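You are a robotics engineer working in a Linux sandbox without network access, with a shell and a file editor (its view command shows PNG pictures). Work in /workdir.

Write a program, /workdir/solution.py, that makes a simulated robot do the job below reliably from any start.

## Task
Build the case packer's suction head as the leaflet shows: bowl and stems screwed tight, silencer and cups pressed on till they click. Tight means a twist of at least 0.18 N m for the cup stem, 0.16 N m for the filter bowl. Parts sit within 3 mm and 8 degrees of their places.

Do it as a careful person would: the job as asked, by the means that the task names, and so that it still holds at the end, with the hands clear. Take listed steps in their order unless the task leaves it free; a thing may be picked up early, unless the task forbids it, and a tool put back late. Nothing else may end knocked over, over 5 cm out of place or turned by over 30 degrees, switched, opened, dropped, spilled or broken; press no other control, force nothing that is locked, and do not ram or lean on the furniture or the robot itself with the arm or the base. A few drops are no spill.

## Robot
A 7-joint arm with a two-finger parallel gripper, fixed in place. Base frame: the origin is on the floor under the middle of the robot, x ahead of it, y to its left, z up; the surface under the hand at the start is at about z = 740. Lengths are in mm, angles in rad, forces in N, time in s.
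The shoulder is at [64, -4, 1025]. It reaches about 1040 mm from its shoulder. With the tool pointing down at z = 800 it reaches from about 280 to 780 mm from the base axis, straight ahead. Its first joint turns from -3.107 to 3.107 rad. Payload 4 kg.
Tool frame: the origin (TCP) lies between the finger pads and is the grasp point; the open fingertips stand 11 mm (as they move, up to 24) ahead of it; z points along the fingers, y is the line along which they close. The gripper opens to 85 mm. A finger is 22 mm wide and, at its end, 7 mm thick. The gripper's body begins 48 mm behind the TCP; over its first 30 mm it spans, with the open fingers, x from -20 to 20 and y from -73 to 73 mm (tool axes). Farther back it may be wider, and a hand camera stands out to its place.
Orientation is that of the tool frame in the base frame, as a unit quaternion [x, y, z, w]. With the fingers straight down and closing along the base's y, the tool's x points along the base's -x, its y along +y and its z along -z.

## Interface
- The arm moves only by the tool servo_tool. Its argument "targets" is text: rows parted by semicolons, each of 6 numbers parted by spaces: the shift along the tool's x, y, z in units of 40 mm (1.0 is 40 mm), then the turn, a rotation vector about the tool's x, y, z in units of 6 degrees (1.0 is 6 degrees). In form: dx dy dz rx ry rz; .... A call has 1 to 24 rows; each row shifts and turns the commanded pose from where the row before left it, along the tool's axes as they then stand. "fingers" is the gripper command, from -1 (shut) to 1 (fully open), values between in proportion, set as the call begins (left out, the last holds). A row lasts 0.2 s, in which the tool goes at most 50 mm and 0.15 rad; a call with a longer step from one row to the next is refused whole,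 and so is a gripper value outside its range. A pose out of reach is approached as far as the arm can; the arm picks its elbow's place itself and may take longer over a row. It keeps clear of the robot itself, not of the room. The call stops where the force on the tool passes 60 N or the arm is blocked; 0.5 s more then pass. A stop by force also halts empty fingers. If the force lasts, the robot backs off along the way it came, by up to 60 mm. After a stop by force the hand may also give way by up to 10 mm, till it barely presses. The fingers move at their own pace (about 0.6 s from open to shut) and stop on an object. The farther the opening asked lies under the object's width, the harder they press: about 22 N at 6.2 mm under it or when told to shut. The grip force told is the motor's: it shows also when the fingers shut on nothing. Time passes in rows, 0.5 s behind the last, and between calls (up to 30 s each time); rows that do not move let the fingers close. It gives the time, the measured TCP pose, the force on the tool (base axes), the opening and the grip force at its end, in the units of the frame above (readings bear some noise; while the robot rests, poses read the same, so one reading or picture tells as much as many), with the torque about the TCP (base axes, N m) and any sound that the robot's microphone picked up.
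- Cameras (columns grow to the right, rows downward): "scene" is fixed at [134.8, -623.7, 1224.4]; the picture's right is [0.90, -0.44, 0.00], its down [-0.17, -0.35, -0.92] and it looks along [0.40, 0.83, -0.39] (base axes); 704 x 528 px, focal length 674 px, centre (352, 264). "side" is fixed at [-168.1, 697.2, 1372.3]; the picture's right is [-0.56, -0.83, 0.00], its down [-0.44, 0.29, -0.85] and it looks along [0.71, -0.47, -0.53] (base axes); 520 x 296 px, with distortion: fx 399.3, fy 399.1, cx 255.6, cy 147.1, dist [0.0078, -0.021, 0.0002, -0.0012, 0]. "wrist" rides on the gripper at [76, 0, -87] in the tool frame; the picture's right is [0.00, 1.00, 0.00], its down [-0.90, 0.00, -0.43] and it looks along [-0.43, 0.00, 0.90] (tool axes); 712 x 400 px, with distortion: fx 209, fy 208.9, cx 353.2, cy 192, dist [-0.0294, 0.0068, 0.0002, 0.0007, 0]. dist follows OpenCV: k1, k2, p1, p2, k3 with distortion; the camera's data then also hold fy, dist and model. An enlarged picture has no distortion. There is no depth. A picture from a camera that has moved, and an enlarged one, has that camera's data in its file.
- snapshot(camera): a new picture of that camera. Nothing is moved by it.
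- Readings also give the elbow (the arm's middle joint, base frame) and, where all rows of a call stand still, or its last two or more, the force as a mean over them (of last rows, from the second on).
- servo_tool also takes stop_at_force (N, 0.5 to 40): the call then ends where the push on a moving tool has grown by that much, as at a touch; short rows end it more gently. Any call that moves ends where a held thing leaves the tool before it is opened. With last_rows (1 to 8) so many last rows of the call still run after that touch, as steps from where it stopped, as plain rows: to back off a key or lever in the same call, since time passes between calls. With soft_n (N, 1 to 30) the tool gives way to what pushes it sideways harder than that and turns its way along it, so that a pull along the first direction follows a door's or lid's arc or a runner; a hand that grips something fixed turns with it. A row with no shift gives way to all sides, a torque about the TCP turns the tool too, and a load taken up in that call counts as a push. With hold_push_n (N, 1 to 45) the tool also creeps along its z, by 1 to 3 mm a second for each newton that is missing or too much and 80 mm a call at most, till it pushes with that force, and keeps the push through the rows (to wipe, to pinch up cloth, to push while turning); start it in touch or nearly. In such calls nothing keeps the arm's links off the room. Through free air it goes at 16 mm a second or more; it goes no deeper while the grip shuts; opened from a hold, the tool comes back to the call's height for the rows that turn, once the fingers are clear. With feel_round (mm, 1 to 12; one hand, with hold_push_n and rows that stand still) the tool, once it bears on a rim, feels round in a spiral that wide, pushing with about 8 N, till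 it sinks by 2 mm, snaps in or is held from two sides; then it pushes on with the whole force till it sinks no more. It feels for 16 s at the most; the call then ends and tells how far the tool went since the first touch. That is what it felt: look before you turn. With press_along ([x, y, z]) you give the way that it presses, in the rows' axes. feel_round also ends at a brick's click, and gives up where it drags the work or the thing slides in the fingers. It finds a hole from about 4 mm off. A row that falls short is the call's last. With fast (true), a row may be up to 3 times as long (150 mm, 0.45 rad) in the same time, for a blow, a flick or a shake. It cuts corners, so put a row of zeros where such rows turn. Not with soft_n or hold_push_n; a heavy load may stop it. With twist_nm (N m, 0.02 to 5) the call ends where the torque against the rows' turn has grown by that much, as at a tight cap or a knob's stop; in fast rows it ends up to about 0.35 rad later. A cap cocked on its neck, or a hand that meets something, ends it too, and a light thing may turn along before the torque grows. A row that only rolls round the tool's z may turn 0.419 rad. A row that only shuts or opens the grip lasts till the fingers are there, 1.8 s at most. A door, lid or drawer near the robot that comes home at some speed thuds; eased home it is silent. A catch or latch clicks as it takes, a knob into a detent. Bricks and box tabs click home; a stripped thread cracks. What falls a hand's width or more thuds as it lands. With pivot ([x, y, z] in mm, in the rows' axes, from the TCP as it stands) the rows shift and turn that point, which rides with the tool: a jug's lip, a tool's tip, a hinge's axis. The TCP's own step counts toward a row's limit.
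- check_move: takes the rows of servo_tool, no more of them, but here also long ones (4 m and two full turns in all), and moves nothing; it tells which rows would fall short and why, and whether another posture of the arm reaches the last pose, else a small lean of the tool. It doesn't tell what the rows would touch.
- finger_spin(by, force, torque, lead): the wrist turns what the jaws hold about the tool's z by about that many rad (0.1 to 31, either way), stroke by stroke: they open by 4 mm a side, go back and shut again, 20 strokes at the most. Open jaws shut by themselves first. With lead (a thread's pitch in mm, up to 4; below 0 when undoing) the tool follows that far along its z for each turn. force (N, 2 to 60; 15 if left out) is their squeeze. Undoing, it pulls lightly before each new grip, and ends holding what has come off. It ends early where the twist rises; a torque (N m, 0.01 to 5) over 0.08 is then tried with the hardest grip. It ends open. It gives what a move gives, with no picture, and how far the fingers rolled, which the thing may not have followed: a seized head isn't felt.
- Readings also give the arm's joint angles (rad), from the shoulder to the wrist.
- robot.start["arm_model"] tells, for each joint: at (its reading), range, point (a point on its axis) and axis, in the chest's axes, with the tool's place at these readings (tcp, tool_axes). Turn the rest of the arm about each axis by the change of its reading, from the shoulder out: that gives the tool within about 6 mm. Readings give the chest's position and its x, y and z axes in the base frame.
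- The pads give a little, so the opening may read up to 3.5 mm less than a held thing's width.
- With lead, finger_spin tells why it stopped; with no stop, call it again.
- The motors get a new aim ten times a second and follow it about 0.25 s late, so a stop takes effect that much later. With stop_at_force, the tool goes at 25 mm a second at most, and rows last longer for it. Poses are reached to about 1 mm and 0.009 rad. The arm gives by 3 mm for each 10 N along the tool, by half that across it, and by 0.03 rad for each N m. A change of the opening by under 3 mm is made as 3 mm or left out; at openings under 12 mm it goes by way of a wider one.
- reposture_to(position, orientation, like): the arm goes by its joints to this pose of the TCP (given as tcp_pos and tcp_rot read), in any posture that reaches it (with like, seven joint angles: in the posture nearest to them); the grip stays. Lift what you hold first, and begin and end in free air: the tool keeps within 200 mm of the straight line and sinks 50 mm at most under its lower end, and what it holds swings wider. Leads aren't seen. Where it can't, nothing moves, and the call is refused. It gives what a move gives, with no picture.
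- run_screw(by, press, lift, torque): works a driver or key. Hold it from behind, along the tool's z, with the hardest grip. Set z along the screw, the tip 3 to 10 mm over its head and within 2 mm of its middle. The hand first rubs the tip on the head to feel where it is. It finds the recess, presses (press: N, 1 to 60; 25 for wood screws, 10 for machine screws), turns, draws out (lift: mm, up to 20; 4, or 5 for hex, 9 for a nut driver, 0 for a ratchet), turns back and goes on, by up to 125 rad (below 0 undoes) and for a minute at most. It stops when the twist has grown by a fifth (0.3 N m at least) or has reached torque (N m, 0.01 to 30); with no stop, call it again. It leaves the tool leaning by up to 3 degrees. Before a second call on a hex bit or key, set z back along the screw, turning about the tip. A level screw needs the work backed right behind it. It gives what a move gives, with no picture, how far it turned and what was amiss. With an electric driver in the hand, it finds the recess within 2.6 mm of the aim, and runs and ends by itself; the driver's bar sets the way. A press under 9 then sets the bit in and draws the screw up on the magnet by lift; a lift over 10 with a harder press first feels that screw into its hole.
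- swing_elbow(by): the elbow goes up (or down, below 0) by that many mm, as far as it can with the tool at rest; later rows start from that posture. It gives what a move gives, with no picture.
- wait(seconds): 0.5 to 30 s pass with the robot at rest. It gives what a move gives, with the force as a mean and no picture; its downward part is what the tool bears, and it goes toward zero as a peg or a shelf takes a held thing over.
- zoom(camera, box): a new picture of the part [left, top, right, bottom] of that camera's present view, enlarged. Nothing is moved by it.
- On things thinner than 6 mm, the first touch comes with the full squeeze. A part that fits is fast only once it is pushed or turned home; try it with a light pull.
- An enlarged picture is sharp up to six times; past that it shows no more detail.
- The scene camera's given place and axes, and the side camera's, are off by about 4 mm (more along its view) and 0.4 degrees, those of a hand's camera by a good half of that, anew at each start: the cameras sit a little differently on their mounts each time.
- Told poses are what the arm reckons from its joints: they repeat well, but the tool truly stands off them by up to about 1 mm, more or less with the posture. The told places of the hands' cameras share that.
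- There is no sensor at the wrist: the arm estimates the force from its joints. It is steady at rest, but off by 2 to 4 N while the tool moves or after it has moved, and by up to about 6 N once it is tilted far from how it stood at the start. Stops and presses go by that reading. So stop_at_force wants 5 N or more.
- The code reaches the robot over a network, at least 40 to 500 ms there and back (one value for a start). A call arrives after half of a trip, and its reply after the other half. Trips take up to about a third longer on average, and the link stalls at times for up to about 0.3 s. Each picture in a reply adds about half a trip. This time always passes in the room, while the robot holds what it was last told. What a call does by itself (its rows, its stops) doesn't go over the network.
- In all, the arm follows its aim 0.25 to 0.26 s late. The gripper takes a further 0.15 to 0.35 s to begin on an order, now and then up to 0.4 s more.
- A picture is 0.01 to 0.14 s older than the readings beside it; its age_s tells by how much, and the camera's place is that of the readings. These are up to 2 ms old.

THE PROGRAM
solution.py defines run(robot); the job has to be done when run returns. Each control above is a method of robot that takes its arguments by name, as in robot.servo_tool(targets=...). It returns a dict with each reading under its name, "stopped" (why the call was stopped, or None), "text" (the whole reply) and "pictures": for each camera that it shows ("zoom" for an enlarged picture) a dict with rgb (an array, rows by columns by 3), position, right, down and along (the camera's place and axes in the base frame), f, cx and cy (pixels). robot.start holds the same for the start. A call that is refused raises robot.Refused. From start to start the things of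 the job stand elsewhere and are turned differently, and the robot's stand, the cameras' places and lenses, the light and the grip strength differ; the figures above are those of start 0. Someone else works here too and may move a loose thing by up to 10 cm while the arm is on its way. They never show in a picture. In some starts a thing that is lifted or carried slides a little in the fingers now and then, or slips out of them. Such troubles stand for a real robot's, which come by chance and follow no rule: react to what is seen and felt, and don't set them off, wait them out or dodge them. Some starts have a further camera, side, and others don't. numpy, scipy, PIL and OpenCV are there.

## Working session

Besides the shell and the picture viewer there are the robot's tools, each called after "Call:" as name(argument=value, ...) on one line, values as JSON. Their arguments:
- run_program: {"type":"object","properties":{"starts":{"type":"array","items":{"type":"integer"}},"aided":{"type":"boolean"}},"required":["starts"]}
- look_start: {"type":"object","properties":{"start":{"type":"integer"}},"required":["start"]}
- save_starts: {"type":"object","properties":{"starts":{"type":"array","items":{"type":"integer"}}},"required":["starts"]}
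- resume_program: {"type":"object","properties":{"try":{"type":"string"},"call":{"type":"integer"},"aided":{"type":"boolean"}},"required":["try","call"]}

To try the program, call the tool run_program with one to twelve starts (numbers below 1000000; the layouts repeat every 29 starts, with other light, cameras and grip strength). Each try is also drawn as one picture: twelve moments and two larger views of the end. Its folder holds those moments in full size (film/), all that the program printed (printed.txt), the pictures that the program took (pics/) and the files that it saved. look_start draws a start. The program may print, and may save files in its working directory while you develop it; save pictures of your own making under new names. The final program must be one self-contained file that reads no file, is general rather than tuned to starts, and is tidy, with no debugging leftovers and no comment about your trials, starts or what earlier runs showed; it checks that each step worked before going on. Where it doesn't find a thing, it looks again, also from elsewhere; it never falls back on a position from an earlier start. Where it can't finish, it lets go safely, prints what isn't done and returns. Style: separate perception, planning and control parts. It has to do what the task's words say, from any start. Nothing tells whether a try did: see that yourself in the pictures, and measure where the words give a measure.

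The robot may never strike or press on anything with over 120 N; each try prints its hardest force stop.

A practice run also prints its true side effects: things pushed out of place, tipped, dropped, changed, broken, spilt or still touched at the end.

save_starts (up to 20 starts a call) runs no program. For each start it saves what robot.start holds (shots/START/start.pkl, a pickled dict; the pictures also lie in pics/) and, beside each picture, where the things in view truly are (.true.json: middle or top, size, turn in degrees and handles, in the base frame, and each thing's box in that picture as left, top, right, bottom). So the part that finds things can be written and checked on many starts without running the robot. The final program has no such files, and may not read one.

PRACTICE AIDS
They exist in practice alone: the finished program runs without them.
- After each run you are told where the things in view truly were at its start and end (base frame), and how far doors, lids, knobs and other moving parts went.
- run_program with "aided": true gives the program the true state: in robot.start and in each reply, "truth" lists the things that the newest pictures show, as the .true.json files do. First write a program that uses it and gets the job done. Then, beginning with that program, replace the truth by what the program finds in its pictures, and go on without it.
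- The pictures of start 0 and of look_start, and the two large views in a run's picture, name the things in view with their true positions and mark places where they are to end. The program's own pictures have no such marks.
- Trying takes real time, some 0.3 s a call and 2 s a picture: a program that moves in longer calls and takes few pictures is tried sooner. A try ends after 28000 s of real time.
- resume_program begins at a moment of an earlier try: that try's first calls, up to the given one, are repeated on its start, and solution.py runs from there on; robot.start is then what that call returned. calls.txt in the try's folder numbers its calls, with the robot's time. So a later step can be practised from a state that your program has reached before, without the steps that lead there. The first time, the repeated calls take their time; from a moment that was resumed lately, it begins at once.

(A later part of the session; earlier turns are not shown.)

View /tmp/m.png

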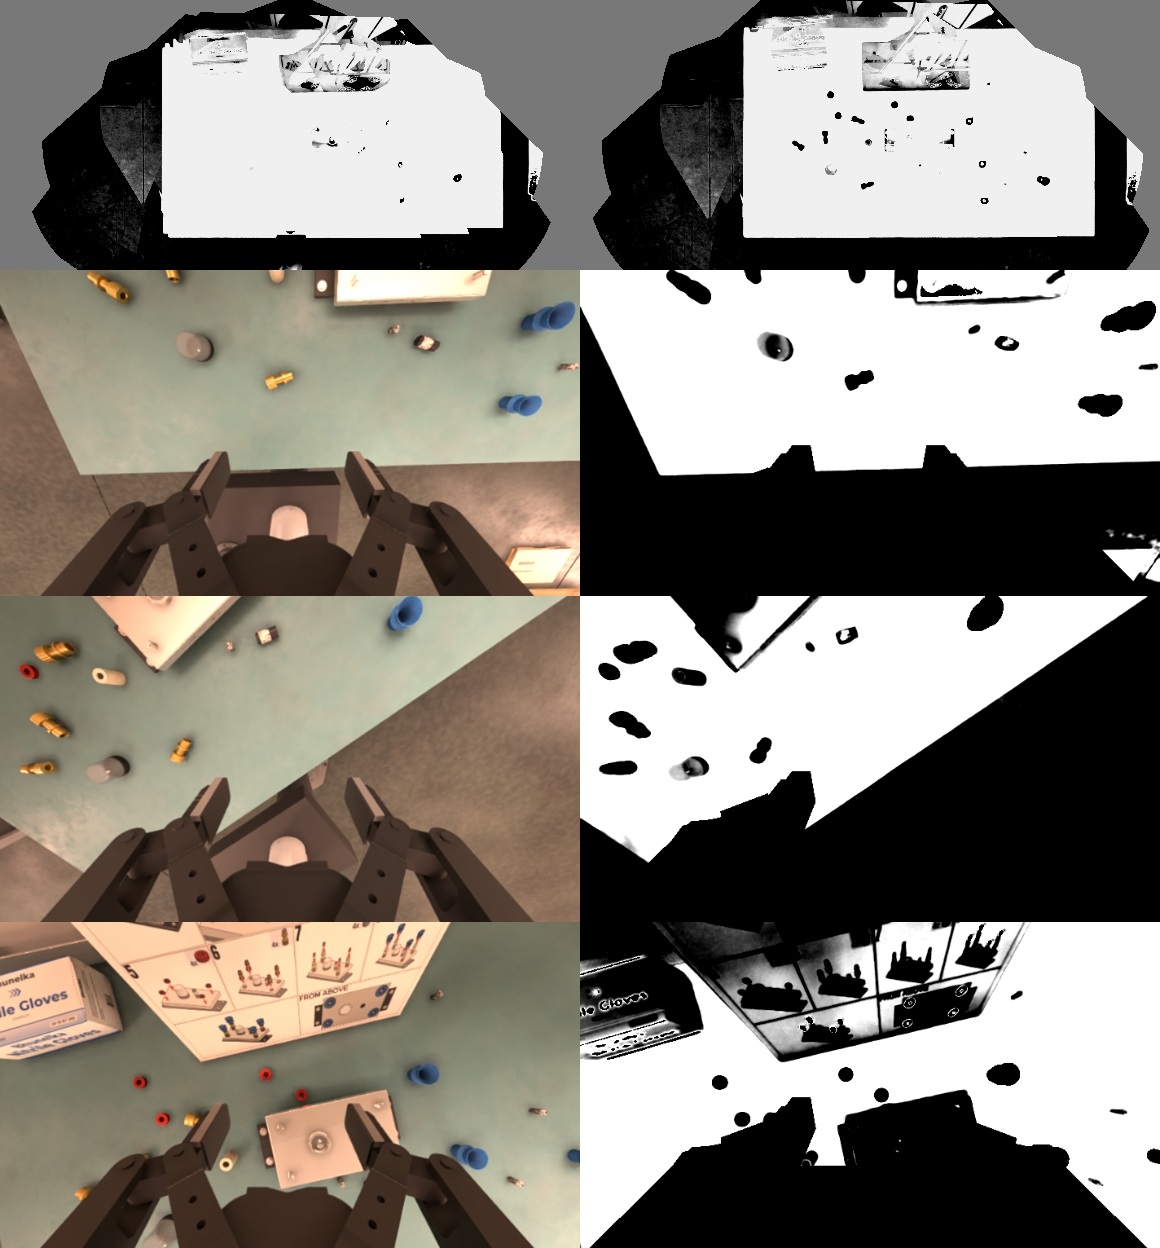

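View /workdir/runs/035_start106/film.png

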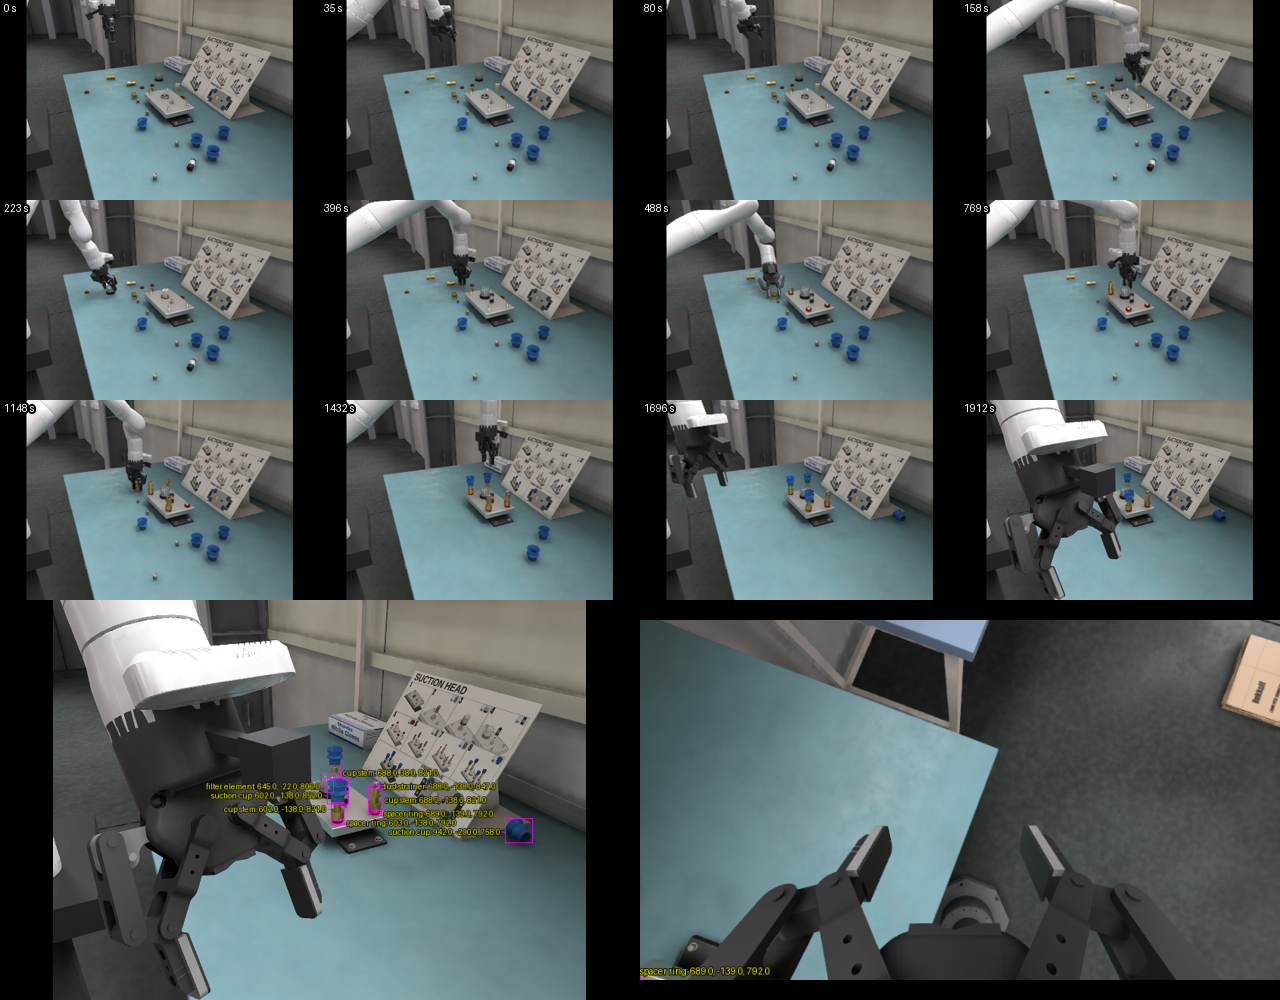

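```bash
cd /workdir; ls; ls dev dev/src; wc -l dev/src/*.py; cat dev/src/c_view.py
```

```text
__pycache__
dev
pics
runs
shots
solution.py
start0
dev:
audit.py
base.py
bench.py
bshow.py
build.sh
dbg.py
e1.py
e2.py
e3.py
e4.py
e5.py
e6.py
e7.py
e8.py
e9.py
ev.py
feet.py
lay.py
lg.sh
lm.py
lq.sh
m1.py
m2.py
m3.py
mc.py
mkstate.py
mont.py
off.py
ol.py
prof.py
pv.py
qs.py
s1.py
spins.py
src
src_bak1
src_bak2
src_bak3
src_bak4
src_bak5
src_bak6
src_bak7
src_bak8
src_bak9
state.py
sub.py
t1.py
t2.py
t3.py
t4.py
t5.py
t6.py
t7.py
t_cal.py
t_col.py
t_cup.py
truth.pkl
truth.py
x1.py
x2.py
x3.py
x4.py
x5.py
x6.py

dev/src:
a_geom.py
b_model.py
c_view.py
d_edges.py
e_detect.py
f_room.py
g_plan.py
h_arm.py
i_job.py
    96 dev/src/a_geom.py
   272 dev/src/b_model.py
    86 dev/src/c_view.py
   219 dev/src/d_edges.py
   237 dev/src/e_detect.py
   179 dev/src/f_room.py
   497 dev/src/g_plan.py
   202 dev/src/h_arm.py
   524 dev/src/i_job.py
  2312 total
# ======================================================================================
# Perception
# ======================================================================================


class View:
    """A picture of the wrist camera as a pinhole view, with the hand that stands in it."""

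    def __init__(self, picture, pose, opening, mount=np.zeros(6)):
        self.K = np.array([[picture["f"], 0, picture["cx"]],
                           [0, picture.get("fy", picture["f"]), picture["cy"]], [0, 0, 1.0]])
        self.rgb = np.asarray(picture["rgb"], np.uint8)
        self.valid = np.ones(self.rgb.shape[:2], bool)
        if picture.get("dist") is not None:
            self.rgb, covered = (cv2.undistort(image, self.K, np.array(picture["dist"], float))
                                 for image in (self.rgb, 255 * self.valid.view(np.uint8)))
            self.valid = covered == 255
        self.told = (np.array(picture["position"], float),
                     np.stack([picture[axis] for axis in ("right", "down", "along")], 1).astype(float))
        self.pose, self.opening = pose, opening
        self.size = np.array(self.rgb.shape[1::-1])
        self.remount(mount)

    @cached_property
    def tone(self):
        return cv2.GaussianBlur(np.sqrt(self.rgb.astype(np.float32)), (0, 0), 0.8)

    def remount(self, mount):
        """Corrects the told camera by a shift (mm) and a turn (mrad) in its own axes."""
        origin, axes = self.told
        self.origin, self.axes = origin + axes @ mount[:3], axes @ rot(mount[3:] / 1000)

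    def narrowed(self, factor):
        """The view in which a part looks as it does when the fingers squash it by that factor."""
        view = copy(self)
        view.K = self.K @ np.diag([factor, 1.0, 1.0])
        return view

    def project(self, points):
        local = (points - self.origin) @ self.axes
        return local[..., :2] / np.maximum(local[..., 2:], 3.0) * self.K[[0, 1], [0, 1]] + self.K[:2, 2]

    def rays(self, pixels):
        flat = (np.asarray(pixels, float) - self.K[:2, 2]) / self.K[[0, 1], [0, 1]]
        return np.concatenate([flat, np.ones_like(flat[..., :1])], -1) @ self.axes.T

    def on_level(self, pixels, z):
        rays = self.rays(pixels)
        return self.origin + rays * (z - self.origin[2]) / np.minimum(rays[..., 2:], -1e-3)

    def scale(self, point):
        """Pixels per mm at that point."""
        return self.K[1, 1] / max((point - self.origin) @ self.axes[:, 2], 3.0)

    def inside(self, pixels, border=2):
        within = (pixels >= border) & (pixels < self.size - 1 - border)
        return within[..., 0] & within[..., 1]

    def fill(self, mask, points, value=1, corner=(0, 0)):
        """Paints the convex hull of the points."""
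        pixels = np.clip(self.project(points) - corner, -2e4, 2e4).astype(np.float32)
        cv2.fillConvexPoly(mask, np.round(cv2.convexHull(pixels) * 16).astype(np.int32), value, cv2.LINE_8, 4)

    def hidden(self, things=(), margin=0.5):
        """Mask of what the hand and these boxes or parts cover."""
        mask = np.zeros(self.size[::-1], np.uint8)
        for box in finger_boxes(self.opening):
            self.fill(mask, box.out_of(self.pose).corners(margin))
        for thing in things:
            if isinstance(thing, Box):
                self.fill(mask, thing.corners(margin))
            else:
                grown = [(h + margin * np.sign(h - 0.1), r + margin) for h, r in thing.kind.profile]
                circles = thing.circles(grown, 24)
                for pair in zip(circles, circles[1:]):
                    self.fill(mask, np.vstack(pair))
        return mask > 0

    def lookup(self, image, pixels, smooth=True):
        pixels = np.asarray(pixels, np.float32)
        flat = pixels.reshape(-1, pixels.shape[-2], 2)
        values = cv2.remap(image, flat, None, cv2.INTER_LINEAR if smooth else cv2.INTER_NEAREST,
                           borderMode=cv2.BORDER_REPLICATE)
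        return values.reshape(pixels.shape[:-1] + image.shape[2:])
```

```bash
cd /workdir; cat dev/src/e_detect.py
```

```text
def ramp(value, low, high):
    return np.clip((value - low) / (high - low), 0.0, 1.0)


def local_median(image, gain, window):
    coded = np.clip(image * gain + 128.5, 0, 255).astype(np.uint8)
    return (cv2.medianBlur(coded, window).astype(np.float32) - 128) / gain


def tints(rgb):
    """Red against the rest, blue against green and brightness, all as logarithms."""
    r, g, b = np.moveaxis(np.log(np.asarray(rgb, np.float32) + 4), -1, 0)
    return r - (g + b) / 2, b - g, g


class Colours:
    """A wide view's pixels against the table round them."""

    def __init__(self, view):
        warm, cool, light = tints(cv2.GaussianBlur(view.rgb.astype(np.float32), (0, 0), 0.7))
        self.hand, fingers = view.hidden(margin=2.5) | ~view.valid, view.hidden(margin=-3.0) & view.valid
        neutral = np.median(warm[fingers]), np.median(cool[fingers])
        tinted = ~self.hand & (warm < neutral[0] - 0.14) & (np.abs(cool - neutral[1]) < 0.22)
        warm, cool, light = (x - np.median(x[tinted] if tinted.any() else x) for x in (warm, cool, light))
        plain = (np.abs(warm) < 0.27) & (np.abs(cool) < 0.14) & ~self.hand
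        self.table = ((1 - ramp(warm, 0.12, 0.2)) * plain).astype(np.float16)
        window = min(2 * int(75 * view.scale(view.on_level(view.size / 2, TABLE_Z))) + 1, 151)
        self.contrast = np.array([x - local_median(x * plain, gain, window)
                                  for x, gain in ((warm, 200), (cool, 200), (light, 70))], np.float16)

    def shares(self):
        """How much each pixel looks like each of the kit's colours, and like any of them, from 0 to 1."""
        warm, cool, light = self.contrast.astype(np.float32)
        red = ramp(warm, 0.55, 0.85) * ramp(cool, -0.5, -0.3)
        brass = ramp(-cool, 0.25, 0.42) * (1 - red)
        blue = ramp(cool, 0.15, 0.3) * ramp(-warm, 0.05, 0.25)
        uncoloured = 1 - np.maximum.reduce([red, brass, blue])
        grey = ramp(warm, 0.08, 0.2) * uncoloured
        faint = ramp(warm, 0.05, 0.13) * (1 - ramp(warm, 0.35, 0.55)) * uncoloured
        shares = {"red": red, "brass": brass, "blue": blue, "grey": grey,
                  "pale": grey * ramp(light, -0.5, -0.1),
                  "dark": np.maximum(ramp(-light, 0.8, 1.2), grey * ramp(-light, 0.2, 0.6)) * uncoloured,
                  "clear": faint * (1 - 0.4 * ramp(light, 0.2, 0.5))}
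        mirrors_table = ramp(warm, 0.01, 0.06) * ramp(-light, 0.15, 0.4) * cv2.dilate(grey, np.ones((7, 7), np.uint8))
        steel = np.maximum(grey, mirrors_table * uncoloured)
        return {**shares, "steel": steel}, np.maximum.reduce(list(shares.values()))


def has_its_colour(view, part, hidden):
    """Whether a close view shows the part's own colour, or none for an uncoloured part, within its outline."""
    inside = view.hidden([part], -0.5) & ~hidden
    if not inside.any():
        return False
    warm, cool, _ = (np.median(x) for x in tints(view.rgb[inside]))
    shown = "brass" if cool < -0.48 else "red" if warm > 0.8 else "blue" if cool > 0.25 else None
    own = part.kind.colours[0][1]
    return shown == (own if own in ("brass", "red", "blue") else None)


@dataclass
class Sighting:
    part: Part
    quality: float      # mean evidence over the part's silhouette, up to 1
    gain: float         # summed evidence
    patch: np.ndarray   # the silhouette
    window: tuple       # where the patch lies in the padded picture


FAMILIES = (("red", (RING,)), ("brass", (STEM,)), ("blue", (CUP,)),
            ("something", (BOWL, ELEMENT, SILENCER, STRAINER)))
PADDING = 100


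@lru_cache(maxsize=None)
def templates(kind):
    """The ways a part can rest at level 0: the part, how much its evidence counts, its colour bands."""
    standing = Part.standing(kind, np.zeros(3))
    usually_lies = kind in (STEM, SILENCER)
    poses = [(standing, 0.92 if usually_lies else 1.0)]
    if not kind.reversible:
        poses.append((Part(kind, standing.middle, -UP), 0.85))
    poses += [(Part.lying(kind, (0.0, 0.0), yaw, 0.0), 1.0 if usually_lies else 0.85)
              for yaw in np.arange(0, np.pi if kind.reversible else 2 * np.pi, np.pi / 9)]
    limits = [top for top, _ in kind.colours]
    nodes = sorted(list(kind.profile) + [(h, float(kind.radius_at(h))) for h in limits[:-1]
                                         if h not in dict(kind.profile)], key=lambda node: node[0])
    slices = [(i, 1 + int(np.searchsorted(limits, (nodes[i][0] + nodes[i + 1][0]) / 2)))
              for i in range(len(nodes) - 1) if nodes[i + 1][0] > nodes[i][0]]
    return [(part, weight, part.circles(nodes, 14) - part.middle, slices) for part, weight in poses]


def best_sighting(view, evidence, kinds, blob):
    """The part and pose that explain most of what is left of a blob."""
    left, top, width, height = blob
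    centre = np.array([left + width // 2, top + height // 2])
    ray, best = view.rays(centre), None
    for kind in kinds:
        for rest, weight, circles, slices in templates(kind):
            z = TABLE_Z + rest.middle[2]
            pixels = view.project(view.origin + ray * (z - view.origin[2]) / ray[2] + circles) - centre
            reach = int(np.abs(pixels).max()) + 5
            if reach > PADDING:
                continue
            pixels = ((pixels + reach) * 16).astype(np.int32)
            patch = np.zeros((2 * reach + 1,) * 2, np.uint8)
            for i, band in slices if rest.axis @ ray < 0 else slices[::-1]:
                cv2.fillConvexPoly(patch, cv2.convexHull(pixels[i:i + 2].reshape(-1, 2)), band, cv2.LINE_8, 4)
            row, column = top - reach + PADDING, left - reach + PADDING
            window = np.s_[row:row + height + 2 * reach, column:column + width + 2 * reach]
            gain = sum(cv2.matchTemplate(evidence[colour][window], (patch == i + 1).astype(np.float32), cv2.TM_CCORR)
                       for i, (_, colour) in enumerate(kind.colours))
            _, peak, _, (du, dv) = cv2.minMaxLoc(gain)
            if best is None or peak * weight > best.gain:
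                best = Sighting(replace(rest, middle=view.on_level((left + du, top + dv), z)),
                                peak / np.count_nonzero(patch), peak * weight, patch > 0,
                                np.s_[row + dv:row + dv + len(patch), column + du:column + du + len(patch)])
    return best


def detect(view, colours, hidden):
    """The parts that a wide view shows at rest on the table, outside the hidden pixels."""
    def padded(image, value):
        return np.pad(image.astype(np.float32), PADDING, constant_values=value)

    shares, something = colours.shares()
    blind, unexplained = padded(hidden, 1.0), padded(np.where(hidden, 0.0, something), 0.0)
    evidence = {name: padded(np.where(hidden, -0.1, 1.3 * share + 0.7 * something - 1), -0.1)
                for name, share in shares.items()}
    left_over, found = unexplained[PADDING:-PADDING, PADDING:-PADDING], []
    for family, kinds in FAMILIES:
        share = shares.get(family, something)
        _, labels, stats, _ = cv2.connectedComponentsWithStats((np.minimum(share, left_over) > 0.5).astype(np.uint8))
        for label, (left, top, width, height, _) in enumerate(stats[1:], 1):
            spot = view.on_level((left + width / 2, top + height / 2), TABLE_Z)
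            box = np.s_[top:top + height, left:left + width]
            for _ in range(4 if well_seen(view, spot) else 0):
                area = np.count_nonzero((labels[box] == label) & (left_over[box] > 0.5)) / view.scale(spot) ** 2
                likely = [kind for kind in kinds if 1.2 * kind.radius ** 2 < area < 14000]
                sighting = best_sighting(view, evidence, likely, (left, top, width, height))
                if sighting is None or sighting.quality < 0.25:
                    break
                near, around = (cv2.dilate(sighting.patch.view(np.uint8), np.ones((size, size), np.uint8)) > 0
                                for size in (5, 9))
                stands_out = family != "something" or unexplained[sighting.window][around & ~near].mean() < 0.4
                if stands_out and blind[sighting.window][sighting.patch].mean() < 0.3:
                    found.append(sighting)
                unexplained[sighting.window][near] = 0.0
                for image in evidence.values():
                    image[sighting.window][near] = np.minimum(image[sighting.window][near], -0.1)
    return found


def well_seen(view, point):
    """Whether the point is near and steep enough under the camera to tell parts by."""
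    offset = point - view.origin
    return norm(offset[:2]) < min(-1.25 * offset[2], 430.0)


def merge_sightings(per_view, min_share=0.45):
    """The parts that most of the views that had their place in sight agree on."""
    pool = sorted(((s, view) for view, _, found in per_view for s in found), key=lambda e: -worth(*e))
    parts = []
    while pool:
        anchor = pool[0][0].part
        near = [norm((s.part.middle - anchor.middle)[:2]) < max(anchor.kind.radius + 6, 14) for s, _ in pool]
        group = [entry for entry, close in zip(pool, near) if close]
        pool = [entry for entry, close in zip(pool, near) if not close]
        alike = max(([e for e in group if same_rest(e[0].part, s.part)] for s, _ in group),
                    key=lambda entries: sum(worth(*e) for e in entries))
        part = replace(alike[0][0].part, middle=np.average([s.part.middle for s, _ in alike], 0,
                                                           [worth(*e) ** 2 for e in alike]))
        saw = {id(view) for _, view in group}
        missed = sum(id(view) not in saw and shows(view, hidden, part) for view, hidden, _ in per_view)
        if len(saw) >= min_share * (len(saw) + missed):
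            parts.append((sum(worth(*e) for e in alike), part))
    return [part for _, part in sorted(parts, key=lambda entry: -entry[0])]


def worth(sighting, view):
    return sighting.quality * 400.0 / norm(sighting.part.middle - view.origin)


def same_rest(a, b):
    along = a.axis @ b.axis
    return a.kind is b.kind and (abs(along) if a.kind.reversible else along) > 0.8


def shows(view, hidden, part):
    """Whether the whole part would be in plain sight."""
    return well_seen(view, part.middle) and in_sight(view, view.project(part.bounds(0.0)), hidden).all()


def loose_parts(looks, room):
    """The loose parts: as the views show them, and as they were known where the views don't."""
    per_view = []
    for view, colours in looks:
        hidden = colours.hand | view.hidden(room.fixed, 3.5)
        per_view.append((view, hidden, [s for s in detect(view, colours, hidden) if room.on_table(s.part.middle, 10)]))
    found = merge_sightings(per_view)
    return found + [part for part in room.loose
                    if not any(shows(view, hidden, part) for view, hidden, _ in per_view)
                    and all(norm(part.middle - new.middle) > 20 for new in found)]


def find_on_plate(views, room, kind):
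    """A part of that kind that rests on the plate, told by its outline alone; or None."""
    masks = [view.hidden(room.plate.fittings + room.mounted, 1.0) for view in views]
    spots = [room.plate.point((x, y)) for x in np.arange(-100, 101, 20) for y in np.arange(-50, 51, 20)]
    guesses = [guess for view, hidden in zip(views, masks) for guess in scan(view, kind, spots, 10.0, hidden)[:6]]
    best, best_match = None, 0.7
    for guess in guesses:
        fits = [fit_resting(view, guess, 4.0, hidden) for view, hidden in zip(views, masks)]
        fits = [fit for fit in fits if fit.seen > 0.4]
        part = replace(fits[0].part, middle=np.mean([fit.part.middle for fit in fits], 0)) if fits else guess
        match = sum(fit.match * fit.seen for fit in fits) / max(sum(fit.seen for fit in fits), 1.0)
        if match > best_match and max(norm(fit.part.middle - part.middle) for fit in fits) < 3.0:
            best, best_match = part, match
    return best


def scan(view, kind, spots, span, hidden):
    """The part's best pose round each spot that it could rest on, the best first."""
    edges, results = Edges(view, 0.8 * view.scale(spots[0])), []
    steps = np.arange(-span, span, 2.0)
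    shifts = np.stack([*np.meshgrid(steps, steps), np.zeros((len(steps),) * 2)], -1).reshape(-1, 3)
    for spot in spots:
        options = []
        for rest, *_ in templates(kind):
            part = rest.shifted(spot)
            points, tangents, _ = (column[::3] for column in outline(part, view))
            pixels, normals = view.project(points + shifts[:, None]), image_normals(view, points, tangents)[1]
            score = np.where(in_sight(view, pixels, hidden), edges.strength(pixels, normals), 0.1).mean(1)
            options.append((score.max(), part.shifted(shifts[np.argmax(score)])))
        results.append(max(options, key=lambda option: option[0]))
    return [part for _, part in sorted(results, key=lambda result: -result[0])]
```

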